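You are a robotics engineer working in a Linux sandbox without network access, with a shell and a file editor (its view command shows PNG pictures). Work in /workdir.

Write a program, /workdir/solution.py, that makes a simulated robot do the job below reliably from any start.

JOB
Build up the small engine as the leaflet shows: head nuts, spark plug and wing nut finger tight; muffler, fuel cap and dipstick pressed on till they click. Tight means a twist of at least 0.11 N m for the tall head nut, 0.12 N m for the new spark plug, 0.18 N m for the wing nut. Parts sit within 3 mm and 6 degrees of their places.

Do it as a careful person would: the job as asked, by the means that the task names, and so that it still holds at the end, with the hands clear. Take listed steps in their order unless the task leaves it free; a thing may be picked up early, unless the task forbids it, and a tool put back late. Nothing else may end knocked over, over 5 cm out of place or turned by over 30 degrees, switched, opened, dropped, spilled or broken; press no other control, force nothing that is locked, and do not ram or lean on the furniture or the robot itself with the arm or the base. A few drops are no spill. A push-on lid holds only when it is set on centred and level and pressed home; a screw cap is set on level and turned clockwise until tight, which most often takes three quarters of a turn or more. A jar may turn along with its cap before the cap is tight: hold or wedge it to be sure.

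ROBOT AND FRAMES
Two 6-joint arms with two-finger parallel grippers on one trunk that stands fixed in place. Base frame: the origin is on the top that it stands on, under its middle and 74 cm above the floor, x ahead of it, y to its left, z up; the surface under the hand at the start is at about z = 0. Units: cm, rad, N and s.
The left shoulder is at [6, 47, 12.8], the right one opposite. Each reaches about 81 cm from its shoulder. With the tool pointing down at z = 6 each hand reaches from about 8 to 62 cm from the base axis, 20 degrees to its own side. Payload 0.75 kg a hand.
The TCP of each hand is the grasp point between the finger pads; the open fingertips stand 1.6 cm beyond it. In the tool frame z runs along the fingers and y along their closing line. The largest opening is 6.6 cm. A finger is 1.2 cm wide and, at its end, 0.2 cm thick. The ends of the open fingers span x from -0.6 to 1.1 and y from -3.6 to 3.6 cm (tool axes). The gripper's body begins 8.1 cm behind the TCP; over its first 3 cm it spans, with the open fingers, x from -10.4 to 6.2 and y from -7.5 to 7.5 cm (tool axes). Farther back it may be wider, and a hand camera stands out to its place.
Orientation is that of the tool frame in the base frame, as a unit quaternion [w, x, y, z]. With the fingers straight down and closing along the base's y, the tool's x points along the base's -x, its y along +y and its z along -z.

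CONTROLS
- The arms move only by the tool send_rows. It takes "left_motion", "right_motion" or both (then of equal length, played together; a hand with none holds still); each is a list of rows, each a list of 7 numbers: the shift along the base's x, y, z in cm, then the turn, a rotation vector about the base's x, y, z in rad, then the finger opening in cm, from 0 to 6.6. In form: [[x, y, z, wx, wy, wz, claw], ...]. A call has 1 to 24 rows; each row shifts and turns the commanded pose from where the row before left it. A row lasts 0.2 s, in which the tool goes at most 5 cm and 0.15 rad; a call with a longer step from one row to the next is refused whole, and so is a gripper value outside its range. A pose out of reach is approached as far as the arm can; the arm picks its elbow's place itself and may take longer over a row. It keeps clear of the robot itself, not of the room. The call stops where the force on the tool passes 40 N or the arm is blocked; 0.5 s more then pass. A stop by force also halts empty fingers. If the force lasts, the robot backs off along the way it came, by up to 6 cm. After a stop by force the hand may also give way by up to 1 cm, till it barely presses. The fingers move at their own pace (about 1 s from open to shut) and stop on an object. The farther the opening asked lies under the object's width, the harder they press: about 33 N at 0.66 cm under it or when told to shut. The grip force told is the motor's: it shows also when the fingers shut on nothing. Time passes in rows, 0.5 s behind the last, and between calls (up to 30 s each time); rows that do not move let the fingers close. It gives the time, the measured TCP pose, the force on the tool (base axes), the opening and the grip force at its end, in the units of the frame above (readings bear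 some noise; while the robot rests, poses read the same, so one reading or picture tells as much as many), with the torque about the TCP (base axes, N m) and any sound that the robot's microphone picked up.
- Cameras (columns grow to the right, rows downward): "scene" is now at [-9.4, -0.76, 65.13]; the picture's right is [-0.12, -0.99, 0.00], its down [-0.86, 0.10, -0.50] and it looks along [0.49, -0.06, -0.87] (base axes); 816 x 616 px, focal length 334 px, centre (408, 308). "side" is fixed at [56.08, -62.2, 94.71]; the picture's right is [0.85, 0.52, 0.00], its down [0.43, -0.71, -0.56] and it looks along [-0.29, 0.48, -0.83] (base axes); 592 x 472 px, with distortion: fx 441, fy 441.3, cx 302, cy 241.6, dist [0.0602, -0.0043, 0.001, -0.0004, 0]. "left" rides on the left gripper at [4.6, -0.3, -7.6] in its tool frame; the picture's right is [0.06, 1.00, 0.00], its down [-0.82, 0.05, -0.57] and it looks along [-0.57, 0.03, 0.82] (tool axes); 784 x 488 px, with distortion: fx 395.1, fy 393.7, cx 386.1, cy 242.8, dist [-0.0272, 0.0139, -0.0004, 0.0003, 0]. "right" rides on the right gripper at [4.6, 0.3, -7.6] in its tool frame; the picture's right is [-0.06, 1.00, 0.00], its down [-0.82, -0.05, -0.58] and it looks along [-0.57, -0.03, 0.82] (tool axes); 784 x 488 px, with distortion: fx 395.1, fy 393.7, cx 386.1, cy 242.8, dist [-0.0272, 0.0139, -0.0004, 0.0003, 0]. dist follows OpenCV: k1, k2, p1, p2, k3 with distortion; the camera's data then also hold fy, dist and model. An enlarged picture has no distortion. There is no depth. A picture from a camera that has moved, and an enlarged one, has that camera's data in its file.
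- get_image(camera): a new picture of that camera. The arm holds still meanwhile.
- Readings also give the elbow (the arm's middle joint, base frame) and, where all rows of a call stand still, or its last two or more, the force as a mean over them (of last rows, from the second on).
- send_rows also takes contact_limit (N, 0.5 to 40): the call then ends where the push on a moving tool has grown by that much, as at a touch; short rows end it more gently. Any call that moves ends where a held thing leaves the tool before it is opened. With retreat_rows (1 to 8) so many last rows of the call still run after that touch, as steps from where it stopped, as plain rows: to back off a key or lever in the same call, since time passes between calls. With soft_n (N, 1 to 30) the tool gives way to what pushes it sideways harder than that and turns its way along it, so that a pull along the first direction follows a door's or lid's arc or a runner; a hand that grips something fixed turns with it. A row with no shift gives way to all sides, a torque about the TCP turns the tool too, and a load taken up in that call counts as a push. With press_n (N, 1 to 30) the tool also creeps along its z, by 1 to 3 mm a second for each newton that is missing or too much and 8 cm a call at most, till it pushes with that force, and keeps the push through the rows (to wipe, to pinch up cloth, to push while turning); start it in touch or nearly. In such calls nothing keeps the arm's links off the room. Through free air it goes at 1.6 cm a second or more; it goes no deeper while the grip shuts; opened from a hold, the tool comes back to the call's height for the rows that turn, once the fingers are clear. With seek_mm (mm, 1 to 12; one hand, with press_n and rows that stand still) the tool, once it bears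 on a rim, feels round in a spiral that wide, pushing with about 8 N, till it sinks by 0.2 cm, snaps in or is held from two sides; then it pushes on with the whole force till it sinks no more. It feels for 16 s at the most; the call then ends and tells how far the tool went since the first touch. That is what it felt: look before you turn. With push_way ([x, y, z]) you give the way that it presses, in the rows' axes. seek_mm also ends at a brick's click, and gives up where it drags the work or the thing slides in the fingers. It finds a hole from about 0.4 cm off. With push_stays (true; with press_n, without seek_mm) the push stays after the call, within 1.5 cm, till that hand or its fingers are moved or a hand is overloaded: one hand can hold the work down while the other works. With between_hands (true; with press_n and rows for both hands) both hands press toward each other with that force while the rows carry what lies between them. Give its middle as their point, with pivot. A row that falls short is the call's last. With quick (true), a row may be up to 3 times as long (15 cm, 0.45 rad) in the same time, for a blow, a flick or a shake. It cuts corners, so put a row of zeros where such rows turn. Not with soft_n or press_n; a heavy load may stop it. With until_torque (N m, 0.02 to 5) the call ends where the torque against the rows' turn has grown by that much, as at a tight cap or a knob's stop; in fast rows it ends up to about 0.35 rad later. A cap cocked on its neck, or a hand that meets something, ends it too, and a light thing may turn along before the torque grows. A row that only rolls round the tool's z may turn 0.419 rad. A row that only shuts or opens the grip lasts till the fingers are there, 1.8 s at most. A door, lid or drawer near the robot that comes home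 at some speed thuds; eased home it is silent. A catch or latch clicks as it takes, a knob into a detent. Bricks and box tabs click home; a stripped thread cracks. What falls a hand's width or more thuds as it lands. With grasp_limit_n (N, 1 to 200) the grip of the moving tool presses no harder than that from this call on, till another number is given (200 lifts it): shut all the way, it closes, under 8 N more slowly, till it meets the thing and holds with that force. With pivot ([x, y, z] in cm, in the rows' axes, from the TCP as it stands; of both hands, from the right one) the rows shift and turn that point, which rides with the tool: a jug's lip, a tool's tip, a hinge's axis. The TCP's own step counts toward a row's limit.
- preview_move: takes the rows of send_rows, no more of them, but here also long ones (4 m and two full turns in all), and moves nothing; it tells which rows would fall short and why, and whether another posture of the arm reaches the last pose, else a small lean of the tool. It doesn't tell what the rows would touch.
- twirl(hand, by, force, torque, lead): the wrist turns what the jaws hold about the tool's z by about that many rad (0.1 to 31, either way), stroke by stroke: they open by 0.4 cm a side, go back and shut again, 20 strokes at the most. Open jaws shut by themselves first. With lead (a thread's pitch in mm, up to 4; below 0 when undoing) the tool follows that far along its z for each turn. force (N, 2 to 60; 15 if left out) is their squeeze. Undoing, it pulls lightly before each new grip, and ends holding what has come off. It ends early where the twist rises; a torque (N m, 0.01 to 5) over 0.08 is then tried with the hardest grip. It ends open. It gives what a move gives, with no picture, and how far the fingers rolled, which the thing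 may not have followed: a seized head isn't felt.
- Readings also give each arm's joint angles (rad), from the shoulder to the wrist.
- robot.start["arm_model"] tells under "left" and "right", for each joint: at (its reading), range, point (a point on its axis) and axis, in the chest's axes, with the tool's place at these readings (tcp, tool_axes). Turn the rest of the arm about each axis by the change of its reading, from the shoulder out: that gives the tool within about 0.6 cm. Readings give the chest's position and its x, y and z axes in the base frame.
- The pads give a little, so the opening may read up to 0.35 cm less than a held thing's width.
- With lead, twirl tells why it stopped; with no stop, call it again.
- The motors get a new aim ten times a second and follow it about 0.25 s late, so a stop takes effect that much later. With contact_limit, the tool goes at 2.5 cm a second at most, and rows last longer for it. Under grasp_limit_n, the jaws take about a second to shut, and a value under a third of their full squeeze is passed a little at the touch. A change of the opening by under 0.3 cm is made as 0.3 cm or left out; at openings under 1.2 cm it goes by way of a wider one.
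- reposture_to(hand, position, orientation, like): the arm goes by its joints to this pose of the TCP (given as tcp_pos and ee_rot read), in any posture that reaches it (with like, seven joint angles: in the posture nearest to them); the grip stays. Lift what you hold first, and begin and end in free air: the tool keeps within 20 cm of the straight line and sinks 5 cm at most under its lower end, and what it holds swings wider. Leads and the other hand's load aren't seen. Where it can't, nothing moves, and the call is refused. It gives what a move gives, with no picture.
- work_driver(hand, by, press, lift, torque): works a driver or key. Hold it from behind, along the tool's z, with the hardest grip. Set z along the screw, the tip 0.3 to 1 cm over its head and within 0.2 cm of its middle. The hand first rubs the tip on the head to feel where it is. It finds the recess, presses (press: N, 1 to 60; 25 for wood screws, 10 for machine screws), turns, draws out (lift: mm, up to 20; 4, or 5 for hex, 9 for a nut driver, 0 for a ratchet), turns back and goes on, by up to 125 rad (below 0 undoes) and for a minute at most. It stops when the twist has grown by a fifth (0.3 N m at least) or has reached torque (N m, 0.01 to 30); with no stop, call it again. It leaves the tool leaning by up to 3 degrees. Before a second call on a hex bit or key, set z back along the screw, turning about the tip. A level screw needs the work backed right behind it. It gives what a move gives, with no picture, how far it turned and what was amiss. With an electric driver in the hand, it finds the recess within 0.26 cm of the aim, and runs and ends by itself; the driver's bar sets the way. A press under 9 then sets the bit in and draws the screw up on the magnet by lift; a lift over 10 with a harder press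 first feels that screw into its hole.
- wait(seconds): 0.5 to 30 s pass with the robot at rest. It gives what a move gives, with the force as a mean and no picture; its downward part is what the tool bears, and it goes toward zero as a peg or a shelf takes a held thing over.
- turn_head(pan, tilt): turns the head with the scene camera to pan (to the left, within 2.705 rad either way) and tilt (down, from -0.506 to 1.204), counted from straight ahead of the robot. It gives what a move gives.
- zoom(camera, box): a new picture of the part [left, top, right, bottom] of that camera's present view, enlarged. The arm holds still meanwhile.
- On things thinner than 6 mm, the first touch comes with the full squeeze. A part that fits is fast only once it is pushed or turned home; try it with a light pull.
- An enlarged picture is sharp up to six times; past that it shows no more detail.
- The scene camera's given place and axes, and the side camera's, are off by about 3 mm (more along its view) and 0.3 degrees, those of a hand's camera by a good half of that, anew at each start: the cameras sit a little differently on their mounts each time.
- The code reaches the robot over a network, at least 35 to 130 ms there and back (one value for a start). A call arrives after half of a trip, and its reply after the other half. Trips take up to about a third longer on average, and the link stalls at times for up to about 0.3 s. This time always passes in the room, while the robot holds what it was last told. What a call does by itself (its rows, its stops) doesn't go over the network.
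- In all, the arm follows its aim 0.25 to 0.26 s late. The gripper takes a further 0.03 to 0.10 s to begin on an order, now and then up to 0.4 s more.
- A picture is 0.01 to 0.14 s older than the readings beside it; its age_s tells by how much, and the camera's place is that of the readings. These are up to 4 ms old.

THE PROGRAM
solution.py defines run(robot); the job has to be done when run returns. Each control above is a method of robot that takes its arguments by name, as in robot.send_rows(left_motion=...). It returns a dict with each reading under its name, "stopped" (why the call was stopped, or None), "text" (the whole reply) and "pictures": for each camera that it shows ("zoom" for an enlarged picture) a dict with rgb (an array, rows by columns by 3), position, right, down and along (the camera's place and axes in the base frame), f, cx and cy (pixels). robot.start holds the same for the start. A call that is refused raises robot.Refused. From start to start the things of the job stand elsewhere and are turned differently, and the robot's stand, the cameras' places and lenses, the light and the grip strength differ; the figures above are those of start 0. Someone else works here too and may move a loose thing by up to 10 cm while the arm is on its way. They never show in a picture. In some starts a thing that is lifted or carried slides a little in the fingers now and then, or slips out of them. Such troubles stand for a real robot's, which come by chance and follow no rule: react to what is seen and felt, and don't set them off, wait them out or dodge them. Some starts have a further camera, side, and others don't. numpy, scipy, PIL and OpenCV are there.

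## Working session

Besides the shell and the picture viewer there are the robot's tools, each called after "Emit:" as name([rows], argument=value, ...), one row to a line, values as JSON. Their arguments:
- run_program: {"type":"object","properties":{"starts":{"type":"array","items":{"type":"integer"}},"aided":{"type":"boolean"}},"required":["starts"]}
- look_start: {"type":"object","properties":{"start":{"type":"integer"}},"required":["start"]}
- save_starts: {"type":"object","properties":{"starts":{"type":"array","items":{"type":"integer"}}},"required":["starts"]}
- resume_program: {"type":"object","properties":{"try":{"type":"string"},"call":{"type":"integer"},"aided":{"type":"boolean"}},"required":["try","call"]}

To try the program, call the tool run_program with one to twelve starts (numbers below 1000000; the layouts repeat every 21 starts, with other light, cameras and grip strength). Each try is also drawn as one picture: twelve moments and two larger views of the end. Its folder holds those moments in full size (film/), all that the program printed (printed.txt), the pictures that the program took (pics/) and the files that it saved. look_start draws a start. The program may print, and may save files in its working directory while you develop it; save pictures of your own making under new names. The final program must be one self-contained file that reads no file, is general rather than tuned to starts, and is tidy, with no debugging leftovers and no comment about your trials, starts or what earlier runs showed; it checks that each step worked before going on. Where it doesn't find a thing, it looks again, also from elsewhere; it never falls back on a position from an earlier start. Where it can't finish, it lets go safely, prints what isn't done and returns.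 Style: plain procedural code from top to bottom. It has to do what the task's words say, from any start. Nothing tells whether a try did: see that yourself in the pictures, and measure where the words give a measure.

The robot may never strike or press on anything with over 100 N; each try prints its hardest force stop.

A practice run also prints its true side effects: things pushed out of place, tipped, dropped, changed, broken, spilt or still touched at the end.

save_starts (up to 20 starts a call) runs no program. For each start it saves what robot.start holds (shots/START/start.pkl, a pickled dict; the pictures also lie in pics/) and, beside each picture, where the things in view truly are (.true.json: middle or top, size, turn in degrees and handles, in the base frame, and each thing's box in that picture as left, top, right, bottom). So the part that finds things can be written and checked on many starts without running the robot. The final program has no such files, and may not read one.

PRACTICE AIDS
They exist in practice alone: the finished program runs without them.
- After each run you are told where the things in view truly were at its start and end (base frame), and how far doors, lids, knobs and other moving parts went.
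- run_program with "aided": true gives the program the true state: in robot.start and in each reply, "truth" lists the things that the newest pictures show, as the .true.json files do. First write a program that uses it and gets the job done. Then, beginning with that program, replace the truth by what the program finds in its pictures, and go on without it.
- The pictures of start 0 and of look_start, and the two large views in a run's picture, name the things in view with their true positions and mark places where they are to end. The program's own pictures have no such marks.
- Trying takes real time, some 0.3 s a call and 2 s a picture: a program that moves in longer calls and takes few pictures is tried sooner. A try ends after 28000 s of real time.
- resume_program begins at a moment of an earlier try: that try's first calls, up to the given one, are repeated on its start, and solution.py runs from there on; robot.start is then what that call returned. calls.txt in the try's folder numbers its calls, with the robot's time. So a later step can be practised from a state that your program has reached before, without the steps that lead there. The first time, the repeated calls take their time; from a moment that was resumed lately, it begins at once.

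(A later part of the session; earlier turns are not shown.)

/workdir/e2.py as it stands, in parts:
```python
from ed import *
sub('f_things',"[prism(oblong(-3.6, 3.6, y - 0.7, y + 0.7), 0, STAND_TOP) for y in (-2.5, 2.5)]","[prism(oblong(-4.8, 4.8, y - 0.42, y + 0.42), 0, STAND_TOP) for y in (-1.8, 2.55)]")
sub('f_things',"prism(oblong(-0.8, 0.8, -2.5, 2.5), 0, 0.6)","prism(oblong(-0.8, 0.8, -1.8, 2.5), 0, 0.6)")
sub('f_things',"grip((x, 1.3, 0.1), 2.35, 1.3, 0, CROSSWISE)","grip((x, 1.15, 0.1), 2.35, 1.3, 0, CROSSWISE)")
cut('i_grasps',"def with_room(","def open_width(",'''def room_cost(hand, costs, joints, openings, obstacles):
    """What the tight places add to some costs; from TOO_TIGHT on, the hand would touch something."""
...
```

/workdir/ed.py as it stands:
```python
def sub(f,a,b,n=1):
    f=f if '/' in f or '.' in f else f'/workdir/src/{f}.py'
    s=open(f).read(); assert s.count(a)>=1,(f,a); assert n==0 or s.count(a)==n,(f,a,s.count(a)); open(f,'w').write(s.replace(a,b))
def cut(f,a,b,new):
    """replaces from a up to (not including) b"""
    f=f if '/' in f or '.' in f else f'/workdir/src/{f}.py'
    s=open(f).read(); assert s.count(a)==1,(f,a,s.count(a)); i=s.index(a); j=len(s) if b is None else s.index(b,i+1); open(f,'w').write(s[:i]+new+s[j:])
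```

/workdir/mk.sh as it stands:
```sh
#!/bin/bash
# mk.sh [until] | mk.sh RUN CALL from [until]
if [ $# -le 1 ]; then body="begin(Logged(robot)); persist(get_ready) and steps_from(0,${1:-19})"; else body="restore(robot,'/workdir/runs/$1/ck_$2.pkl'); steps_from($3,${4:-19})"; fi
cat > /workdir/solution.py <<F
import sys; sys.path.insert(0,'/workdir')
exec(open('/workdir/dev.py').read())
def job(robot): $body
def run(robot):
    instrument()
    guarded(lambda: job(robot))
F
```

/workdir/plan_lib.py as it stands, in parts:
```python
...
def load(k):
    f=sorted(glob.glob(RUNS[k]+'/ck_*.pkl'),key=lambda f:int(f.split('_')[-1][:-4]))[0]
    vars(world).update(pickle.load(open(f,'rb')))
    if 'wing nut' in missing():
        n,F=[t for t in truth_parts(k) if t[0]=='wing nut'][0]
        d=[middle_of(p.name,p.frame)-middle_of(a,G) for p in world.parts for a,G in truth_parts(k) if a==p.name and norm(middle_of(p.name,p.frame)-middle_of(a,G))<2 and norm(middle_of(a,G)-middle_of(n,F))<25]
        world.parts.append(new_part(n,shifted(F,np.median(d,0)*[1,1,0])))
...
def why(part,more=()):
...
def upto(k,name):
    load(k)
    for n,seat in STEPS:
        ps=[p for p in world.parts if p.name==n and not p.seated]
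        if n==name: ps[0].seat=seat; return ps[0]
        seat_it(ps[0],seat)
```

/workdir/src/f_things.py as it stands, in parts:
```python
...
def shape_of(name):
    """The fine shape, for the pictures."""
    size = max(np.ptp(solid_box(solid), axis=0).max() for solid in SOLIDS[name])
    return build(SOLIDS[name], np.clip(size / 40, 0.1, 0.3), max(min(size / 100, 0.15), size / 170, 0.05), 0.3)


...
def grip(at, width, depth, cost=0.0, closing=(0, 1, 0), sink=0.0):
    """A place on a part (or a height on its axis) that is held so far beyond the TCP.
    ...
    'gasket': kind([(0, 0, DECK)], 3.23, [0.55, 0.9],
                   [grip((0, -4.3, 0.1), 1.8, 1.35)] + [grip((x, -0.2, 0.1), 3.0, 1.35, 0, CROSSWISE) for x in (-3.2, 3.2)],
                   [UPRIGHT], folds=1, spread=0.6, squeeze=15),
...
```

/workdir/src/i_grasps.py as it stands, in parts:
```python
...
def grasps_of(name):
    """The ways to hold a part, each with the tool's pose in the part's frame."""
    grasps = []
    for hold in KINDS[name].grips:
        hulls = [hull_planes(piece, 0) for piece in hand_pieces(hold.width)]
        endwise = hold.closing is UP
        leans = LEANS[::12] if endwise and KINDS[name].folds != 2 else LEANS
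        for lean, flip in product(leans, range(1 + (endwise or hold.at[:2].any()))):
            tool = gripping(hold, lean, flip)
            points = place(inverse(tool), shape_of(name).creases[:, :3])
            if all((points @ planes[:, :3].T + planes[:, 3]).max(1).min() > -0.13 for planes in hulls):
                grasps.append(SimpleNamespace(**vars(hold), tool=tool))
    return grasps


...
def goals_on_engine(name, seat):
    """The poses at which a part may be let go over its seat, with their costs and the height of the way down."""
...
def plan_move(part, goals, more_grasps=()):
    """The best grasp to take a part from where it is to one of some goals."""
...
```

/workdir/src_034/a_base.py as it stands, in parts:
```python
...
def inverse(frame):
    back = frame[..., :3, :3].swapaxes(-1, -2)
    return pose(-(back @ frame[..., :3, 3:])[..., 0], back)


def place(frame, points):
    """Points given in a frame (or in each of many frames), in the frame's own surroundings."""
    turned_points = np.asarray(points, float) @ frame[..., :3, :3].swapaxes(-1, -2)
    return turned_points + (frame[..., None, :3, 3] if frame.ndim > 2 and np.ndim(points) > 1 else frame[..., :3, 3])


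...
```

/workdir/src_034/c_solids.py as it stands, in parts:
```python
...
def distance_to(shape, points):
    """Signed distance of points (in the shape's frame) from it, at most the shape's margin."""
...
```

View /workdir/v/a.png

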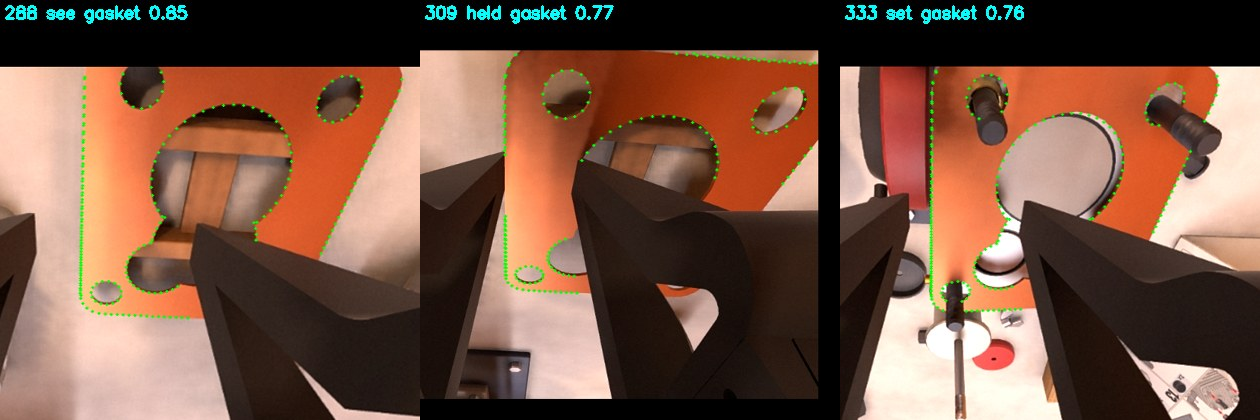

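```bash
cd /workdir; python3 - <<'E'
from ed import *
sub('i_grasps',"""    grasps = []
    for hold in KINDS[name].grips:
        hulls""","""    grasps, edges = [], shape_of(name).creases[:, :3]
    edges = edges[distance_to(shape_of(name), edges) < shape_of(name).step]
    for hold in KINDS[name].grips:
        hulls""")
sub('i_grasps',"points = place(inverse(tool), shape_of(name).creases[:, :3])","points = place(inverse(tool), edges)")
sub('f_things',"grip((0, -4.3, 0.1), 1.8, 1.35)","grip((0, -4.25, 0.1), 1.9, 1.35)")
E
cat > t_g.py <<'E'
from plan_lib import *
load(0)
for name in KINDS:
    print(name,[(g.at.round(1).tolist(),sum(h.at is g.at for h in grasps_of(name))) for g in KINDS[name].grips])
print([(g.at[0],round(np.arccos(-g.tool[2,2])/DEG)) for g in grasps_of('gasket')])
for k in range(20):
    p=upto(k,'gasket'); b=plan_move(p,goals_on_engine('gasket',p.seat)); print(k,round(b.cost,2),*((b.hand,b.grasp.at,round(np.arccos(-b.grasp.tool[2,2])/DEG),b.goal) if b.cost<99 else ()))
for k in (0,13):
    p=upto(k,'pan'); print(p.frame.round(2)); why(p)
E
python3 t_g.py
```

```text
intake valve [([0.0, 0.0, 3.7], 37), ([0.0, 0.0, 4.8], 33), ([0.0, 0.0, 1.8], 41), ([0.0, 0.0, 6.8], 48)]
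exhaust valve [([0.0, 0.0, 3.7], 39), ([0.0, 0.0, 4.8], 35), ([0.0, 0.0, 1.8], 41), ([0.0, 0.0, 6.8], 48)]
dowel sleeve [([0.0, 0.0, 0.8], 48), ([0.0, 0.0, 0.7], 8)]
gasket [([0.0, -4.2, 0.1], 70), ([-3.2, -0.2, 0.1], 72), ([3.2, -0.2, 0.1], 72)]
head [([0.0, -0.1, 2.8], 34)]
head nut [([0.0, 0.0, 1.9], 48), ([0.0, 0.0, 1.4], 8)]
spark plug [([0.0, 0.0, 2.1], 48)]
pan [([0.0, 0.0, 0.8], 48)]
element [([0.0, 0.0, 3.2], 48)]
lid [([0.0, 0.0, 0.6], 48)]
wing nut [([0.0, 0.0, 1.2], 48), ([0.0, 0.4, 0.5], 18), ([1.3, 0.0, 1.6], 34)]
strainer [([0.0, 0.0, 3.1], 48)]
fuel cap [([0.0, 0.0, 1.1], 48)]
dipstick [([0.0, 0.0, 8.8], 48)]
muffler [([0.0, 0.0, 3.7], 48), ([0.0, 0.0, 5.7], 48)]
[(np.float64(0.0), 180), (np.float64(0.0), 180), (np.float64(0.0), 172), (np.float64(0.0), 172), (np.float64(0.0), 165), (np.float64(0.0), 165), (np.float64(0.0), 157), (np.float64(0.0), 157), (np.float64(0.0), 150), (np.float64(0.0), 150), (np.float64(0.0), 142), (np.float64(0.0), 142), (np.float64(0.0), 135), (np.float64(0.0), 135), (np.float64(0.0), 128), (np.float64(0.0), 128), (np.float64(0.0), 120), (np.float64(0.0), 120), (np.float64(0.0), 60), (np.float64(0.0), 60), (np.float64(0.0), 52), (np.float64(0.0), 52), (np.float64(0.0), 45), (np.float64(0.0), 45), (np.float64(0.0), 38), (np.float64(0.0), 38), (np.float64(0.0), 30), (np.float64(0.0), 30), (np.float64(0.0), 22), (np.float64(0.0), 22), (np.float64(0.0), 15), (np.float64(0.0), 15), (np.float64(0.0), 7), (np.float64(0.0), 7), (np.float64(0.0), 0), (np.float64(0.0), 0), (np.float64(0.0), 8), (np.float64(0.0), 8), (np.float64(0.0), 15), (np.float64(0.0), 15), (np.float64(0.0), 23), (np.float64(0.0), 23), (np.float64(0.0), 30), (np.float64(0.0), 30), (np.float64(0.0), 38), (np.float64(0.0), 38), (np.float64(0.0), 45), (np.float64(0.0), 45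), (np.float64(0.0), 52), (np.float64(0.0), 52), (np.float64(0.0), 60), (np.float64(0.0), 60), (np.float64(0.0), 112), (np.float64(0.0), 112), (np.float64(0.0), 120), (np.float64(0.0), 120), (np.float64(0.0), 128), (np.float64(0.0), 128), (np.float64(0.0), 135), (np.float64(0.0), 135), (np.float64(0.0), 142), (np.float64(0.0), 142), (np.float64(0.0), 150), (np.float64(0.0), 150), (np.float64(0.0), 158), (np.float64(0.0), 158), (np.float64(0.0), 165), (np.float64(0.0), 165), (np.float64(0.0), 172), (np.float64(0.0), 172), (np.float64(-3.2), 180), (np.float64(-3.2), 180), (np.float64(-3.2), 172), (np.float64(-3.2), 172), (np.float64(-3.2), 165), (np.float64(-3.2), 165), (np.float64(-3.2), 157), (np.float64(-3.2), 157), (np.float64(-3.2), 150), (np.float64(-3.2), 150), (np.float64(-3.2), 142), (np.float64(-3.2), 142), (np.float64(-3.2), 135), (np.float64(-3.2), 135), (np.float64(-3.2), 128), (np.float64(-3.2), 128), (np.float64(-3.2), 120), (np.float64(-3.2), 120), (np.float64(-3.2), 113), (np.float64(-3.2), 113), (np.float64(-3.2), 60), (np.float64(-3.2), 60), (np.float64(-3.2), 52), (np.float64(-3.2), 52), (np.float64(-3.2), 45), (np.float64(-3.2), 45), (np.float64(-3.2), 38), (np.float64(-3.2), 38), (np.float64(-3.2), 30), (np.float64(-3.2), 30), (np.float64(-3.2), 22), (np.float64(-3.2), 22), (np.float64(-3.2), 15), (np.float64(-3.2), 15), (np.float64(-3.2), 7), (np.float64(-3.2), 7), (np.float64(-3.2), 0), (np.float64(-3.2), 0), (np.float64(-3.2), 8), (np.float64(-3.2), 8), (np.float64(-3.2), 15), (np.float64(-3.2), 15), (np.float64(-3.2), 23), (np.float64(-3.2), 23), (np.float64(-3.2), 30), (np.float64(-3.2), 30), (np.float64(-3.2), 38), (np.float64(-3.2), 38), (np.float64(-3.2), 45), (np.float64(-3.2), 45), (np.float64(-3.2), 52), (np.float64(-3.2), 52), (np.float64(-3.2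), 60), (np.float64(-3.2), 60), (np.float64(-3.2), 112), (np.float64(-3.2), 112), (np.float64(-3.2), 120), (np.float64(-3.2), 120), (np.float64(-3.2), 128), (np.float64(-3.2), 128), (np.float64(-3.2), 135), (np.float64(-3.2), 135), (np.float64(-3.2), 142), (np.float64(-3.2), 142), (np.float64(-3.2), 150), (np.float64(-3.2), 150), (np.float64(-3.2), 158), (np.float64(-3.2), 158), (np.float64(-3.2), 165), (np.float64(-3.2), 165), (np.float64(-3.2), 172), (np.float64(-3.2), 172), (np.float64(3.2), 180), (np.float64(3.2), 180), (np.float64(3.2), 172), (np.float64(3.2), 172), (np.float64(3.2), 165), (np.float64(3.2), 165), (np.float64(3.2), 157), (np.float64(3.2), 157), (np.float64(3.2), 150), (np.float64(3.2), 150), (np.float64(3.2), 142), (np.float64(3.2), 142), (np.float64(3.2), 135), (np.float64(3.2), 135), (np.float64(3.2), 128), (np.float64(3.2), 128), (np.float64(3.2), 120), (np.float64(3.2), 120), (np.float64(3.2), 113), (np.float64(3.2), 113), (np.float64(3.2), 60), (np.float64(3.2), 60), (np.float64(3.2), 52), (np.float64(3.2), 52), (np.float64(3.2), 45), (np.float64(3.2), 45), (np.float64(3.2), 38), (np.float64(3.2), 38), (np.float64(3.2), 30), (np.float64(3.2), 30), (np.float64(3.2), 22), (np.float64(3.2), 22), (np.float64(3.2), 15), (np.float64(3.2), 15), (np.float64(3.2), 7), (np.float64(3.2), 7), (np.float64(3.2), 0), (np.float64(3.2), 0), (np.float64(3.2), 8), (np.float64(3.2), 8), (np.float64(3.2), 15), (np.float64(3.2), 15), (np.float64(3.2), 23), (np.float64(3.2), 23), (np.float64(3.2), 30), (np.float64(3.2), 30), (np.float64(3.2), 38), (np.float64(3.2), 38), (np.float64(3.2), 45), (np.float64(3.2), 45), (np.float64(3.2), 52), (np.float64(3.2), 52), (np.float64(3.2), 60), (np.float64(3.2), 60), (np.float64(3.2), 112), (np.float64(3.2), 112), (np.float64(3.2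), 120), (np.float64(3.2), 120), (np.float64(3.2), 128), (np.float64(3.2), 128), (np.float64(3.2), 135), (np.float64(3.2), 135), (np.float64(3.2), 142), (np.float64(3.2), 142), (np.float64(3.2), 150), (np.float64(3.2), 150), (np.float64(3.2), 158), (np.float64(3.2), 158), (np.float64(3.2), 165), (np.float64(3.2), 165), (np.float64(3.2), 172), (np.float64(3.2), 172)]
0 1.12 left [-3.2 -0.2  0.1] 0 0
1 1.66 left [-3.2 -0.2  0.1] 15 1
2 1.1 left [-3.2 -0.2  0.1] 0 0
3 1.41 left [-3.2 -0.2  0.1] 8 1
4 1.13 left [ 3.2 -0.2  0.1] 0 0
5 2.09 left [-3.2 -0.2  0.1] 23 1
6 1.09 left [-3.2 -0.2  0.1] 0 0
7 1.11 left [-3.2 -0.2  0.1] 0 0
8 2.03 left [-3.2 -0.2  0.1] 23 1
9 1.11 left [-3.2 -0.2  0.1] 0 0
10 2.04 left [-3.2 -0.2  0.1] 23 1
11 1.18 left [-3.2 -0.2  0.1] 0 0
12 1.12 left [-3.2 -0.2  0.1] 0 0
13 1.15 left [-3.2 -0.2  0.1] 0 0
14 1.19 left [-3.2 -0.2  0.1] 0 0
15 1.69 left [-3.2 -0.2  0.1] 15 1
16 1.17 left [-3.2 -0.2  0.1] 0 0
17 1.17 left [-3.2 -0.2  0.1] 0 0
18 1.17 left [-3.2 -0.2  0.1] 0 0
19 1.11 left [-3.2 -0.2  0.1] 0 0
[[-0.09  1.   -0.   50.02]
 [ 1.    0.09 -0.01  5.98]
 [-0.01 -0.   -1.    1.23]
 [ 0.    0.    0.    1.  ]]
      left 94 reachable; room 3.0 cost 1.36 stage 0 tilt 8 grip [0.  0.  0.8] base True [-0.7   1.01  0.45 -0.12  1.61  1.04]
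      left 94 reachable; room 3.0 cost 0.56 stage 0 tilt 16 grip [0.  0.  0.8] base True [-0.67  0.79  0.89 -0.21  1.28  0.86]
      left 94 reachable; room 3.0 cost 0.79 stage 0 tilt 23 grip [0.  0.  0.8] base True [-0.62  0.7   1.09 -0.34  1.1   0.98]
      right 19 reachable; room 0.46 cost 1.84 stage 2 tilt 29 grip [0.  0.  0.8] base True [0.8  1.14 0.47 0.31 1.12 2.47]
      right 19 reachable; room 0.25 cost 0.93 stage 0 tilt 37 grip [0.  0.  0.8] base True [0.74 0.82 0.99 0.5  0.86 2.25] ('engine', np.float64(0.25), [-2.0, -7.5, -11.2])
      right 19 reachable; room -0.2 cost 1.77 stage 0 tilt 52 grip [0.  0.  0.8] base True [ 0.68  0.74  1.3   1.08  0.63 -1.47] ('engine', np.float64(-0.2), [-0.7, 7.5, -10.1])
[[ 0.11  0.99 -0.01 47.66]
 [ 0.99 -0.11 -0.02  9.91]
 [-0.02 -0.   -1.    1.26]
 [ 0.    0.    0.    1.  ]]
      left 173 reachable; room 3.0 cost 0.18 stage 0 tilt 1 grip [0.  0.  0.8] base True [-0.73  0.79  0.87 -0.02  1.48 -1.4 ]
      left 173 reachable; room 3.0 cost 0.62 stage 0 tilt 16 grip [0.  0.  0.8] base True [-0.61  0.78  0.91 -0.28  1.46  1.63]
      left 173 reachable; room 3.0 cost 0.81 stage 0 tilt 24 grip [0.  0.  0.8] base True [-0.55  0.69  1.13 -0.42  1.28  1.51]
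      right 15 reachable; room 0.0 cost 2.41 stage 2 tilt 59 grip [0.  0.  0.8] base True [ 0.7   1.19  0.6   1.07  0.99 -1.47] ('engine', np.float64(0.0), [-2.0, 7.5, -8.0])
      right 15 reachable; room -1.35 cost 1.09 stage 2 tilt 44 grip [0.  0.  0.8] base True [0.79 1.06 0.73 0.63 0.81 2.16] ('engine', np.float64(-1.35), [-2.0, -7.5, -8.0])
      right 15 reachable; room -1.41 cost 1.02 stage 0 tilt 36 grip [0.  0.  0.8] base True [0.85 0.83 0.96 0.3  0.76 2.64] ('engine', np.float64(-1.41), [-2.0, -7.5, -11.2]) ('head', np.float64(-0.33), [2.0, -7.5, -11.2]) ('gasket', np.float64(-0.3), [2.0, -7.5, -11.2])
```

```bash
cd /workdir; ./mk.sh; cp -r src src_036
```

```text
(no output)
```

Emit:
run_program(starts=[1,4,8,0,3,6,7], aided=true)

```text
start 1: the program ran to its end; ended at 1798 s after 1385 calls; force stops 0; side effects: none; picture: runs/036_start1/film.png
truly, at the start (base frame, cm): intake valve middle [19.2, -38.2, 0.7], turned -129.0 degrees; exhaust valve middle [28.4, -54.8, 0.7], turned 166.0 degrees; dowel sleeve middle [9.7, 29.3, 0.7], turned -74.0 degrees; dowel sleeve middle [42.9, 16.7, 0.7], turned -139.0 degrees; copper head gasket middle [43.7, 28.9, 1.3], turned -90.0 degrees; cylinder head middle [31.1, 23.4, 1.5], turned -99.0 degrees; air cleaner pan middle [23.5, -20.5, 0.7], turned 24.0 degrees; pleated element middle [16.7, -6.8, 1.8], turned 128.0 degrees; air cleaner lid middle [35.3, -34.8, 0.6], turned 149.0 degrees; tank strainer middle [49.3, 16.9, 1.6], turned 59.0 degrees; tall head nut middle [47.9, -6.5, 0.9], turned 156.0 degrees; tall head nut middle [26.8, -30.6, 0.9], turned -171.0 degrees; tall head nut middle [15.7, -25.9, 0.9], turned 135.0 degrees; new spark plug middle [46.0, -33.7,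 6.4], turned -87.0 degrees; wing nut middle [36.4, -27.0, 0.8], turned 129.0 degrees; muffler middle [54.9, 25.7, 2.1], turned -158.0 degrees
truly, at the end (base frame, cm): intake valve middle [30.4, -5.1, 12.5], turned -148.0 degrees; exhaust valve middle [33.6, -5.1, 12.5], turned 107.0 degrees; dowel sleeve middle [29.0, 1.5, 16.0], turned -82.0 degrees; dowel sleeve middle [35.6, -6.5, 16.0], turned -139.0 degrees; copper head gasket middle [32.0, -2.5, 16.1], turned -90.0 degrees; cylinder head middle [31.9, -2.4, 17.6], turned -90.0 degrees; air cleaner pan middle [29.0, -13.0, 15.7], turned -35.0 degrees; pleated element middle [29.0, -13.1, 17.1], turned 140.0 degrees; air cleaner lid middle [28.9, -13.0, 18.6], turned 179.0 degrees; tank strainer middle [33.3, 8.7, 14.3], turned 25.0 degrees; tall head nut middle [35.0, 1.5, 19.6], turned -148.0 degrees; tall head nut middle [28.4, -6.5, 19.6], turned -103.0 degrees; tall head nut middle [35.6, -6.5, 19.6], turned -57.0 degrees; tall head nut middle [29.0, 1.5, 19.6], turned -119.0 degrees; new spark plug middle [31.9, -3.6, 21.6], turned 30.0 degrees; wing nut middle [29.0, -13.0, 20.2], turned -113.0 degrees
trouble: the arm was held up

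start 4: the program ran to its end; ended at 1694 s after 1301 calls; force stops 0; side effects: none; picture: runs/036_start4/film.png
truly, at the start (base frame, cm): intake valve middle [20.2, 2.6, 0.7], turned -116.0 degrees; exhaust valve middle [30.1, -23.7, 0.7], turned -9.0 degrees; dowel sleeve middle [52.4, 10.3, 0.7], turned 146.0 degrees; dowel sleeve middle [49.1, 18.8, 0.7], turned -106.0 degrees; copper head gasket middle [36.3, 32.3, 1.3], turned -71.0 degrees; cylinder head middle [44.8, 51.6, 1.5], turned -86.0 degrees; air cleaner pan middle [35.1, -40.4, 0.7], turned -125.0 degrees; pleated element middle [20.8, -26.3, 1.8], turned 33.0 degrees; air cleaner lid middle [19.5, -16.0, 0.6], turned 137.0 degrees; tank strainer middle [14.9, 34.8, 1.6], turned 54.0 degrees; tall head nut middle [46.6, 6.6, 0.9], turned 46.0 degrees; tall head nut middle [10.8, -17.1, 0.9], turned 73.0 degrees; tall head nut middle [13.7, -4.7, 0.9], turned -88.0 degrees; tall head nut middle [47.3, -2.0, 0.9], turned -111.0 degrees; new spark plug middle [46.2, -24.1, 6.4], turned -80.0 degrees; wing nut middle [28.2, -16.0, 0.8], turned -71.0 degrees
truly, at the end (base frame, cm): intake valve middle [30.4, 4.9, 12.5], turned -132.0 degrees; exhaust valve middle [33.6, 4.9, 12.5], turned 128.0 degrees; dowel sleeve middle [35.6, 3.5, 16.0], turned 110.0 degrees; dowel sleeve middle [29.0, 11.5, 16.0], turned -122.0 degrees; copper head gasket middle [32.1, 7.6, 16.1], turned -90.0 degrees; cylinder head middle [32.0, 7.5, 17.6], turned -90.0 degrees; air cleaner pan middle [29.0, -3.0, 15.7], turned -66.0 degrees; pleated element middle [28.9, -3.1, 17.1], turned 47.0 degrees; air cleaner lid middle [29.1, -3.0, 18.6], turned 91.0 degrees; tank strainer middle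 [33.2, 18.7, 14.3], turned 62.0 degrees; tall head nut middle [35.0, 11.5, 19.6], turned 64.0 degrees; tall head nut middle [29.0, 11.5, 19.6], turned -149.0 degrees; tall head nut middle [35.6, 3.5, 19.6], turned -72.0 degrees; tall head nut middle [28.4, 3.5, 19.6], turned -174.0 degrees; new spark plug middle [32.1, 6.3, 21.6], turned 103.0 degrees; wing nut middle [29.0, -3.0, 20.2], turned 164.0 degrees
trouble: the fingers do not get down to the muffler

start 8: the program ran to its end; ended at 1784 s after 1343 calls; force stops 0; side effects: none; picture: runs/036_start8/film.png
truly, at the start (base frame, cm): intake valve middle [13.3, -19.7, 0.7], turned -132.0 degrees; exhaust valve middle [48.7, -5.1, 0.7], turned -95.0 degrees; dowel sleeve middle [25.2, 19.5, 0.7], turned -171.0 degrees; dowel sleeve middle [30.5, 9.6, 0.7], turned 62.0 degrees; copper head gasket middle [43.0, 21.4, 1.3], turned -88.0 degrees; cylinder head middle [29.2, 31.3, 1.5], turned 23.0 degrees; air cleaner pan middle [11.8, -5.1, 0.7], turned 26.0 degrees; pleated element middle [19.4, -56.7, 1.8], turned -34.0 degrees; air cleaner lid middle [31.8, -31.0, 0.6], turned -178.0 degrees; tank strainer middle [59.5, 28.9, 1.6], turned 151.0 degrees; tall head nut middle [45.2, 3.0, 0.9], turned 4.0 degrees; tall head nut middle [37.8, -26.1, 0.9], turned 75.0 degrees; tall head nut middle [38.6, -37.4, 0.9], turned -157.0 degrees; tall head nut middle [11.8, -33.2, 0.9], turned 72.0 degrees; new spark plug middle [45.5, -42.1, 6.4], turned -97.0 degrees; wing nut middle [35.7, -20.4, 0.7], turned 98.0 degrees
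truly, at the end (base frame, cm): intake valve middle [30.4, -10.1, 12.5], turned -122.0 degrees; dowel sleeve middle [29.0, -3.5, 16.0], turned 105.0 degrees; dowel sleeve middle [35.6, -11.5, 16.0], turned 130.0 degrees; copper head gasket middle [31.9, -7.5, 16.1], turned -90.0 degrees; cylinder head middle [32.0, -7.5, 17.6], turned -90.0 degrees; air cleaner pan middle [29.0, -18.0, 15.7], turned -34.0 degrees; pleated element middle [29.1, -18.0, 17.1], turned 55.0 degrees; air cleaner lid middle [29.0, -18.0, 18.6], turned 166.0 degrees; tank strainer middle [33.2, 3.6, 14.3], turned 107.0 degrees; tall head nut middle [35.0, -3.5, 19.6], turned 44.0 degrees; tall head nut middle [35.6, -11.5, 19.6], turned -58.0 degrees; tall head nut middle [29.0, -3.5, 19.6], turned 133.0 degrees; tall head nut middle [28.4, -11.5, 19.6], turned 138.0 degrees; new spark plug middle [32.0, -8.7, 21.6], turned -110.0 degrees; wing nut middle [29.0, -18.0, 20.2], turned -112.0 degrees; muffler middle [38.6, -16.3, 16.6], turned -13.0 degrees
trouble: the head nut is not where it was

start 0: the program ran to its end; ended at 1723 s after 1298 calls; force stops 1, the hardest at 44 N; side effects: none; picture: runs/036_start0/film.png
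truly, at the start (base frame, cm): intake valve middle [32.3, -14.5, 0.7], turned -75.0 degrees; exhaust valve middle [46.8, -5.1, 0.7], turned 37.0 degrees; dowel sleeve middle [34.8, 41.2, 0.7], turned -97.0 degrees; dowel sleeve middle [57.3, 13.1, 0.7], turned 85.0 degrees; copper head gasket middle [49.7, 26.7, 1.3], turned -80.0 degrees; cylinder head middle [18.5, 20.4, 1.5], turned -111.0 degrees; air cleaner pan middle [50.0, 5.9, 0.7], turned -89.0 degrees; pleated element middle [10.1, -0.3, 1.8], turned -158.0 degrees; air cleaner lid middle [20.8, -31.1, 0.6], turned -23.0 degrees; tank strainer middle [20.0, -0.8, 1.6], turned 99.0 degrees; tall head nut middle [7.6, -25.2, 0.9], turned -25.0 degrees; tall head nut middle [21.6, -46.8, 0.9], turned 80.0 degrees; tall head nut middle [27.5, -21.5, 0.9], turned -105.0 degrees; tall head nut middle [16.9, -19.5, 0.9], turned -143.0 degrees; new spark plug middle [44.0, -32.8, 6.4], turned -96.0 degrees; wing nut middle [36.3, -42.3, 0.8], turned -38.0 degrees
truly, at the end (base frame, cm): intake valve middle [30.4, -0.1, 12.5], turned -144.0 degrees; exhaust valve middle [33.6, -0.1, 12.5], turned 116.0 degrees; dowel sleeve middle [29.0, 6.5, 16.0], turned -135.0 degrees; dowel sleeve middle [35.6, -1.5, 16.0], turned 43.0 degrees; copper head gasket middle [32.0, 2.4, 16.1], turned -90.0 degrees; cylinder head middle [31.9, 2.5, 17.6], turned -90.0 degrees; air cleaner pan middle [28.9, -8.0, 15.7], turned -89.0 degrees; pleated element middle [28.9, -8.1, 17.1], turned -112.0 degrees; air cleaner lid middle [29.1, -8.0, 18.6], turned -24.0 degrees; tank strainer middle [33.2, 13.6, 14.3], turned -119.0 degrees; tall head nut middle [29.0, 6.5, 19.6], turned -76.0 degrees; tall head nut middle [28.4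, -1.5, 19.6], turned 152.0 degrees; tall head nut middle [35.0, 6.5, 19.6], turned -114.0 degrees; tall head nut middle [35.6, -1.5, 19.6], turned -159.0 degrees; new spark plug middle [31.9, 1.3, 21.6], turned 152.0 degrees; wing nut middle [29.0, -8.0, 20.2], turned 164.0 degrees
trouble: the arm was held up

start 3: the program ran to its end; ended at 1729 s after 1296 calls; force stops 0; side effects: none; picture: runs/036_start3/film.png
truly, at the start (base frame, cm): intake valve middle [52.4, 6.8, 0.7], turned -120.0 degrees; exhaust valve middle [33.1, -19.0, 0.7], turned 127.0 degrees; dowel sleeve middle [31.3, 18.8, 0.7], turned 170.0 degrees; dowel sleeve middle [51.7, 22.7, 0.7], turned 131.0 degrees; copper head gasket middle [41.5, 28.5, 1.3], turned -90.0 degrees; cylinder head middle [6.6, 23.9, 1.5], turned 149.0 degrees; air cleaner pan middle [29.2, -35.7, 0.7], turned 39.0 degrees; pleated element middle [52.8, -1.5, 1.8], turned -18.0 degrees; air cleaner lid middle [19.0, -16.2, 0.6], turned 50.0 degrees; tank strainer middle [29.6, 28.8, 1.6], turned -78.0 degrees; tall head nut middle [9.9, -3.3, 0.9], turned 56.0 degrees; tall head nut middle [42.6, -5.3, 0.9], turned 39.0 degrees; tall head nut middle [11.1, 2.9, 0.9], turned -56.0 degrees; tall head nut middle [16.3, -39.1, 0.9], turned -174.0 degrees; new spark plug middle [46.4, -30.9, 6.4], turned -86.0 degrees; wing nut middle [18.3, -32.9, 0.8], turned 20.0 degrees
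truly, at the end (base frame, cm): intake valve middle [30.4, -0.1, 12.5], turned -29.0 degrees; exhaust valve middle [33.6, -0.1, 12.5], turned 96.0 degrees; dowel sleeve middle [35.6, -1.5, 16.0], turned 165.0 degrees; copper head gasket middle [32.1, 2.6, 16.1], turned -90.0 degrees; cylinder head middle [32.0, 2.5, 17.6], turned -90.0 degrees; air cleaner pan middle [29.0, -8.0, 15.7], turned 84.0 degrees; pleated element middle [29.0, -8.0, 17.1], turned -3.0 degrees; air cleaner lid middle [29.1, -8.0, 18.6], turned 50.0 degrees; tank strainer middle [33.2, 13.7, 14.3], turned -90.0 degrees; tall head nut middle [29.0, 6.5, 19.6], turned -156.0 degrees; tall head nut middle [35.0, 6.5, 19.6], turned 62.0 degrees; tall head nut middle [35.6, -1.5, 19.6], turned -49.0 degrees; tall head nut middle [28.4, -1.5, 19.6], turned 172.0 degrees; new spark plug middle [32.0, 1.3, 21.6], turned 77.0 degrees; wing nut middle [29.0, -8.0, 20.2], turned -123.0 degrees; muffler middle [38.6, -6.3, 16.6], turned -55.0 degrees

start 6: the program ran to its end; ended at 1699 s after 1238 calls; force stops 0; side effects: none; picture: runs/036_start6/film.png
truly, at the start (base frame, cm): intake valve middle [34.3, -23.5, 0.7], turned -171.0 degrees; exhaust valve middle [42.2, -7.1, 0.7], turned -113.0 degrees; dowel sleeve middle [12.1, 4.5, 0.7], turned 107.0 degrees; dowel sleeve middle [15.3, 22.7, 0.7], turned -72.0 degrees; copper head gasket middle [40.6, 30.6, 1.3], turned -71.0 degrees; cylinder head middle [23.9, 27.5, 1.5], turned -75.0 degrees; air cleaner pan middle [51.2, 0.2, 0.7], turned 20.0 degrees; pleated element middle [15.9, -15.8, 1.8], turned 127.0 degrees; air cleaner lid middle [24.4, -38.9, 0.6], turned 0.0 degrees; tank strainer middle [9.2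, 30.8, 1.6], turned 27.0 degrees; tall head nut middle [45.8, 8.5, 0.9], turned -170.0 degrees; tall head nut middle [11.3, 14.0, 0.9], turned 95.0 degrees; tall head nut middle [30.1, -17.6, 0.9], turned -116.0 degrees; tall head nut middle [41.1, -0.5, 0.9], turned -160.0 degrees; new spark plug middle [40.9, -29.5, 6.4], turned -88.0 degrees; wing nut middle [24.9, -18.4, 0.8], turned -117.0 degrees
truly, at the end (base frame, cm): intake valve middle [25.4, -0.1, 12.5], turned -127.0 degrees; exhaust valve middle [28.6, -0.1, 12.5], turned 123.0 degrees; dowel sleeve middle [24.0, 6.5, 16.0], turned -39.0 degrees; copper head gasket middle [27.0, 2.5, 16.1], turned -91.0 degrees; cylinder head middle [27.0, 2.5, 17.6], turned -90.0 degrees; air cleaner pan middle [24.0, -8.0, 15.7], turned 65.0 degrees; pleated element middle [24.0, -8.1, 17.1], turned 94.0 degrees; air cleaner lid middle [24.0, -8.0, 18.6], turned 45.0 degrees; tank strainer middle [28.3, 13.7, 14.3], turned 13.0 degrees; tall head nut middle [24.0, 6.5, 19.6], turned 154.0 degrees; tall head nut middle [30.0, 6.5, 19.6], turned 31.0 degrees; tall head nut middle [30.6, -1.5, 19.6], turned -53.0 degrees; tall head nut middle [23.4, -1.5, 19.6], turned -147.0 degrees; new spark plug middle [27.0, 1.3, 21.6], turned -121.0 degrees; wing nut middle [24.0, -8.0, 20.2], turned -133.0 degrees; muffler middle [33.6, -6.3, 16.6], turned 46.0 degrees

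start 7: the program ran to its end; ended at 1780 s after 1363 calls; force stops 0; side effects: none; picture: runs/036_start7/film.png
truly, at the start (base frame, cm): intake valve middle [23.4, -17.6, 0.7], turned 171.0 degrees; exhaust valve middle [16.2, -31.2, 0.7], turned 114.0 degrees; dowel sleeve middle [22.2, 38.4, 0.7], turned -106.0 degrees; dowel sleeve middle [45.7, 21.0, 0.7], turned 84.0 degrees; copper head gasket middle [51.3, 30.1, 1.3], turned -79.0 degrees; cylinder head middle [29.8, 26.5, 1.5], turned 40.0 degrees; air cleaner pan middle [53.4, 7.6, 0.7], turned -50.0 degrees; pleated element middle [51.8, -1.6, 1.8], turned -86.0 degrees; air cleaner lid middle [10.3, -18.6, 0.6], turned -50.0 degrees; tank strainer middle [43.3, 40.8, 1.6], turned 179.0 degrees; tall head nut middle [25.5, -33.8, 0.9], turned -103.0 degrees; tall head nut middle [45.2, -2.2, 0.9], turned -62.0 degrees; tall head nut middle [44.9, -43.0, 0.9], turned 172.0 degrees; tall head nut middle [38.7, -44.5, 0.9], turned -69.0 degrees; new spark plug middle [35.4, -26.2, 6.4], turned -74.0 degrees; wing nut middle [29.9, -44.7, 0.8], turned 1.0 degrees
truly, at the end (base frame, cm): intake valve middle [30.4, -0.1, 12.5], turned -34.0 degrees; exhaust valve middle [33.6, -0.1, 12.5], turned 51.0 degrees; copper head gasket middle [32.0, 2.5, 16.1], turned -90.0 degrees; cylinder head middle [32.0, 2.5, 17.6], turned -90.0 degrees; air cleaner pan middle [29.0, -8.0, 15.7], turned -51.0 degrees; pleated element middle [28.9, -7.9, 17.1], turned -31.0 degrees; air cleaner lid middle [28.9, -8.1, 18.6], turned -20.0 degrees; tall head nut middle [35.6, -1.5, 19.6], turned -54.0 degrees; tall head nut middle [28.4, -1.5, 19.6], turned 106.0 degrees; tall head nut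 middle [35.0, 6.5, 19.6], turned -88.0 degrees; tall head nut middle [29.0, 6.5, 19.6], turned -117.0 degrees; new spark plug middle [32.0, 1.3, 21.6], turned 148.0 degrees; wing nut middle [29.0, -8.0, 20.2], turned 122.0 degrees; muffler middle [38.6, -6.3, 16.6], turned 107.0 degrees; fuel cap middle [33.2, 13.7, 15.5], turned -118.0 degrees; dipstick middle [25.2, 9.5, 11.2], turned 116.0 degrees
```

```bash
cd /workdir; for s in 0 1 3 4 6 7 8; do echo "== $s"; grep -n "TROUBLE\|   ! \|Traceback\|real " runs/036_start$s/log.txt | cut -c1-210; grep -c "checkpoint done" runs/036_start$s/log.txt; done
```

```text
== 0
16:[58|72s]    ! preview_move every row is in reach=
17:[59|72s]    ! preview_move every row is in reach=
23:[71|97s]    ! preview_move every row is in reach=
24:[72|97s]    ! preview_move every row is in reach=
25:[73|97s]    ! preview_move every row is in reach=
33:[77|102s]    ! preview_move every row is in reach=
66:[130|175s]    ! preview_move every row is in reach=
67:[131|175s]    ! preview_move every row is in reach=
114:[200|268s]    ! preview_move every row is in reach=
117:[201|268s]    ! preview_move every row is in reach=
119:[202|268s]    ! send_rows stopped=stopped in row 3 (right hand): the force on the tool passed its limit at 44 N (the readings are from after the
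120:[203|272s] TROUBLE the arm was held up ['bring:242', 'take:144', 'park:252', 'travel:244']
122:[206|280s]    ! preview_move every row is in reach=
125:[207|280s]    ! preview_move every row is in reach=
222:[334|410s]    ! preview_move every row is in reach=
255:[374|456s]    ! preview_move every row is in reach=
256:[375|456s]    ! preview_move every row is in reach=
258:[376|456s]    ! preview_move every row is in reach=
260:[377|456s]    ! preview_move every row is in reach=
262:[378|456s]    ! preview_move every row is in reach=
264:[379|456s]    ! preview_move every row is in reach=
321:[461|590s]    ! preview_move every row is in reach=
322:[462|590s]    ! preview_move every row is in reach=
324:[463|590s]    ! preview_move every row is in reach=
326:[464|590s]    ! preview_move every row is in reach=
328:[465|590s]    ! preview_move every row is in reach=
384:[554|728s]    ! preview_move every row is in reach=
385:[555|728s]    ! preview_move every row is in reach=
387:[556|728s]    ! preview_move every row is in reach=
389:[557|728s]    ! preview_move every row is in reach=
447:[651|876s]    ! preview_move every row is in reach=
448:[652|876s]    ! preview_move every row is in reach=
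619:[912|1226s]    ! preview_move every row is in reach=
651:[944|1259s]    ! preview_move every row is in reach=
783:[1169|1562s]    ! send_rows heard=snap
828:[1232|1646s]    ! send_rows heard=snap
872:[1291|1710s]    ! send_rows heard=snap
880:[1298|1722s] real 2073 cpu 154
19
== 1
16:[58|69s]    ! preview_move every row is in reach=
24:[65|100s]    ! preview_move every row is in reach=
25:[66|100s]    ! preview_move every row is in reach=
26:[67|100s]    ! preview_move every row is in reach=
27:[68|100s]    ! preview_move every row is in reach=
38:[90|134s]    ! preview_move every row is in reach=
71:[127|174s]    ! preview_move every row is in reach=
104:[164|216s]    ! preview_move every row is in reach=
106:[165|216s]    ! preview_move every row is in reach=
233:[336|402s]    ! preview_move every row is in reach=
234:[337|402s]    ! preview_move every row is in reach=
236:[338|402s]    ! preview_move every row is in reach=
240:[339|402s]    ! preview_move every row is in reach=
296:[431|542s]    ! preview_move every row is in reach=
297:[432|542s]    ! preview_move every row is in reach=
301:[433|542s]    ! preview_move every row is in reach=
302:[434|542s]    ! preview_move every row is in reach=
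338:[496|625s]    ! send_rows stopped=stopped in row 15 (right hand): the torque grew by the amount asked; the commanded pose is now the measured on
362:[532|691s]    ! preview_move every row is in reach=
363:[533|691s]    ! preview_move every row is in reach=
364:[534|691s]    ! preview_move every row is in reach=
365:[535|691s]    ! preview_move every row is in reach=
366:[536|691s]    ! preview_move every row is in reach=
367:[537|691s]    ! preview_move every row is in reach=
378:[562|731s]    ! preview_move every row is in reach=
410:[614|789s]    ! send_rows stopped=stopped in row 3 (left hand): the torque grew by the amount asked; the commanded pose is now the measured one
437:[659|872s]    ! preview_move every row is in reach=
438:[660|872s]    ! preview_move every row is in reach=
439:[661|872s]    ! preview_move every row is in reach=
450:[690|917s]    ! preview_move every row is in reach=
538:[827|1097s]    ! send_rows stopped=stopped in row 6 (right hand): the torque grew by the amount asked; the commanded pose is now the measured one
548:[841|1136s]    ! send_rows stopped=stopped in row 5 (right hand): the torque grew by the amount asked; the commanded pose is now the measured one
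569:[886|1178s]    ! send_rows stopped=stopped in row 5 (right hand): the held thing left the tool; the commanded pose is now the measured one
570:[887|1181s] TROUBLE the arm was held up ['bring:243', 'lower_into:189', 'travel:244']
801:[1225|1592s]    ! send_rows heard=snap
846:[1289|1666s]    ! send_rows heard=snap
902:[1378|1786s]    ! send_rows heard=snap
910:[1385|1798s] real 2221 cpu 175
19
== 3
16:[64|68s]    ! preview_move every row is in reach=
17:[65|68s]    ! preview_move every row is in reach=
196:[300|353s]    ! preview_move every row is in reach=
326:[488|628s]    ! send_rows stopped=stopped in row 13 (right hand): the torque grew by the amount asked; the commanded pose is now the measured on
404:[638|851s]    ! preview_move every row is in reach=
521:[817|1119s]    ! preview_move every row is in reach=
616:[944|1254s]    ! preview_move every row is in reach=
617:[945|1254s]    ! preview_move every row is in reach=
751:[1146|1526s]    ! send_rows heard=snap
796:[1210|1600s]    ! send_rows heard=snap
806:[1216|1604s]    ! preview_move every row is in reach=
852:[1289|1716s]    ! send_rows heard=snap
860:[1296|1729s] real 2067 cpu 154
19
== 4
16:[59|70s]    ! preview_move every row is in reach=
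17:[60|70s]    ! preview_move every row is in reach=
18:[61|70s]    ! preview_move every row is in reach=
23:[70|105s]    ! preview_move every row is in reach=
24:[71|105s]    ! preview_move every row is in reach=
27:[77|112s]    ! preview_move every row is in reach=
28:[78|112s]    ! preview_move every row is in reach=
29:[79|112s]    ! preview_move every row is in reach=
30:[80|112s]    ! preview_move every row is in reach=
33:[84|117s]    ! preview_move every row is in reach=
34:[85|117s]    ! preview_move every row is in reach=
71:[144|183s]    ! preview_move every row is in reach=
398:[596|758s]    ! send_rows stopped=stopped in row 13 (left hand): the torque grew by the amount asked; the commanded pose is now the measured one
528:[822|1106s]    ! preview_move every row is in reach=
560:[858|1149s]    ! preview_move every row is in reach=
679:[1045|1400s]    ! send_rows stopped=stopped in row 1 (right hand): the held thing left the tool; the commanded pose is now the measured one
691:[1060|1415s]    ! preview_move every row is in reach=
692:[1061|1415s]    ! preview_move every row is in reach=
724:[1096|1453s]    ! preview_move every row is in reach=
760:[1140|1494s]    ! send_rows heard=snap
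803:[1203|1575s]    ! send_rows heard=snap
819:[1226|1602s] TROUBLE the fingers do not get down to the muffler ['bring:242', 'take:169']
857:[1294|1681s]    ! send_rows heard=snap
865:[1301|1694s] real 2018 cpu 143
19
== 6
16:[55|73s]    ! preview_move every row is in reach=
17:[56|73s]    ! preview_move every row is in reach=
18:[57|73s]    ! preview_move every row is in reach=
57:[113|165s]    ! preview_move every row is in reach=
58:[118|165s]    ! preview_move every row is in reach=
59:[119|165s]    ! preview_move every row is in reach=
60:[120|165s]    ! preview_move every row is in reach=
61:[121|165s]    ! preview_move every row is in reach=
72:[150|215s]    ! preview_move every row is in reach=
104:[189|258s]    ! preview_move every row is in reach=
107:[190|258s]    ! preview_move every row is in reach=
202:[320|402s]    ! preview_move every row is in reach=
572:[888|1238s]    ! preview_move every row is in reach=
666:[1031|1462s]    ! send_rows stopped=stopped in row 1 (right hand): the held thing left the tool; the commanded pose is now the measured one
675:[1039|1468s]    ! preview_move every row is in reach=
742:[1115|1550s]    ! send_rows heard=snap
786:[1166|1613s]    ! send_rows heard=snap
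795:[1172|1617s]    ! preview_move every row is in reach=
796:[1173|1617s]    ! preview_move every row is in reach=
797:[1174|1617s]    ! preview_move every row is in reach=
798:[1175|1617s]    ! preview_move every row is in reach=
835:[1231|1686s]    ! send_rows heard=snap
843:[1238|1699s] real 2006 cpu 151
19
== 7
16:[61|72s]    ! preview_move every row is in reach=
17:[62|72s]    ! preview_move every row is in reach=
18:[63|72s]    ! preview_move every row is in reach=
19:[64|72s]    ! preview_move every row is in reach=
20:[65|72s]    ! preview_move every row is in reach=
21:[66|72s]    ! preview_move every row is in reach=
31:[73|108s]    ! preview_move every row is in reach=
32:[74|108s]    ! preview_move every row is in reach=
33:[75|108s]    ! preview_move every row is in reach=
75:[139|198s]    ! preview_move every row is in reach=
76:[140|198s]    ! preview_move every row is in reach=
77:[141|198s]    ! preview_move every row is in reach=
109:[185|246s]    ! preview_move every row is in reach=
112:[186|246s]    ! preview_move every row is in reach=
238:[360|444s]    ! preview_move every row is in reach=
239:[362|444s]    ! preview_move every row is in reach=
240:[363|444s]    ! preview_move every row is in reach=
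299:[446|582s]    ! preview_move every row is in reach=
300:[448|582s]    ! preview_move every row is in reach=
301:[449|582s]    ! preview_move every row is in reach=
305:[451|582s]    ! preview_move every row is in reach=
306:[453|582s]    ! preview_move every row is in reach=
307:[454|582s]    ! preview_move every row is in reach=
339:[505|643s]    ! send_rows stopped=stopped in row 4 (right hand): the torque grew by the amount asked; the commanded pose is now the measured one
343:[518|659s]    ! send_rows stopped=stopped in row 5 (right hand): the torque grew by the amount asked; the commanded pose is now the measured one
356:[540|708s]    ! send_rows stopped=stopped in row 3 (right hand): the torque grew by the amount asked; the commanded pose is now the measured one
513:[835|1117s]    ! send_rows stopped=stopped in row 5 (left hand): the torque grew by the amount asked; the commanded pose is now the measured one
597:[950|1263s]    ! preview_move every row is in reach=
629:[986|1299s]    ! preview_move every row is in reach=
763:[1201|1584s]    ! send_rows heard=snap
829:[1296|1702s]    ! send_rows heard=snap
838:[1302|1706s]    ! preview_move every row is in reach=
875:[1356|1767s]    ! send_rows heard=snap
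883:[1363|1780s] real 2100 cpu 153
19
== 8
22:[70|108s]    ! preview_move every row is in reach=
23:[71|108s]    ! preview_move every row is in reach=
24:[72|108s]    ! preview_move every row is in reach=
25:[73|108s]    ! preview_move every row is in reach=
26:[74|108s]    ! preview_move every row is in reach=
29:[78|120s]    ! preview_move every row is in reach=
35:[83|126s]    ! preview_move every row is in reach=
36:[84|126s]    ! preview_move every row is in reach=
69:[124|169s]    ! preview_move every row is in reach=
70:[125|169s]    ! preview_move every row is in reach=
71:[126|169s]    ! preview_move every row is in reach=
72:[127|169s]    ! preview_move every row is in reach=
73:[128|169s]    ! preview_move every row is in reach=
84:[155|214s]    ! preview_move every row is in reach=
215:[336|417s]    ! preview_move every row is in reach=
251:[395|484s]    ! preview_move every row is in reach=
252:[396|484s]    ! preview_move every row is in reach=
255:[398|484s]    ! preview_move every row is in reach=
256:[399|484s]    ! preview_move every row is in reach=
261:[407|499s] TROUBLE the head nut is not where it was ['bring:242', 'take:153', 'doubt:20', 'lose:14']
435:[699|931s]    ! preview_move every row is in reach=
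436:[700|931s]    ! preview_move every row is in reach=
437:[701|931s]    ! preview_move every row is in reach=
442:[705|940s]    ! preview_move every row is in reach=
443:[706|940s]    ! preview_move every row is in reach=
444:[707|940s]    ! preview_move every row is in reach=
582:[899|1211s]    ! preview_move every row is in reach=
583:[900|1211s]    ! preview_move every row is in reach=
615:[935|1250s]    ! preview_move every row is in reach=
792:[1194|1591s]    ! send_rows heard=snap
837:[1254|1658s]    ! send_rows heard=snap
892:[1336|1773s]    ! send_rows heard=snap
900:[1343|1784s] real 2178 cpu 196
19
```

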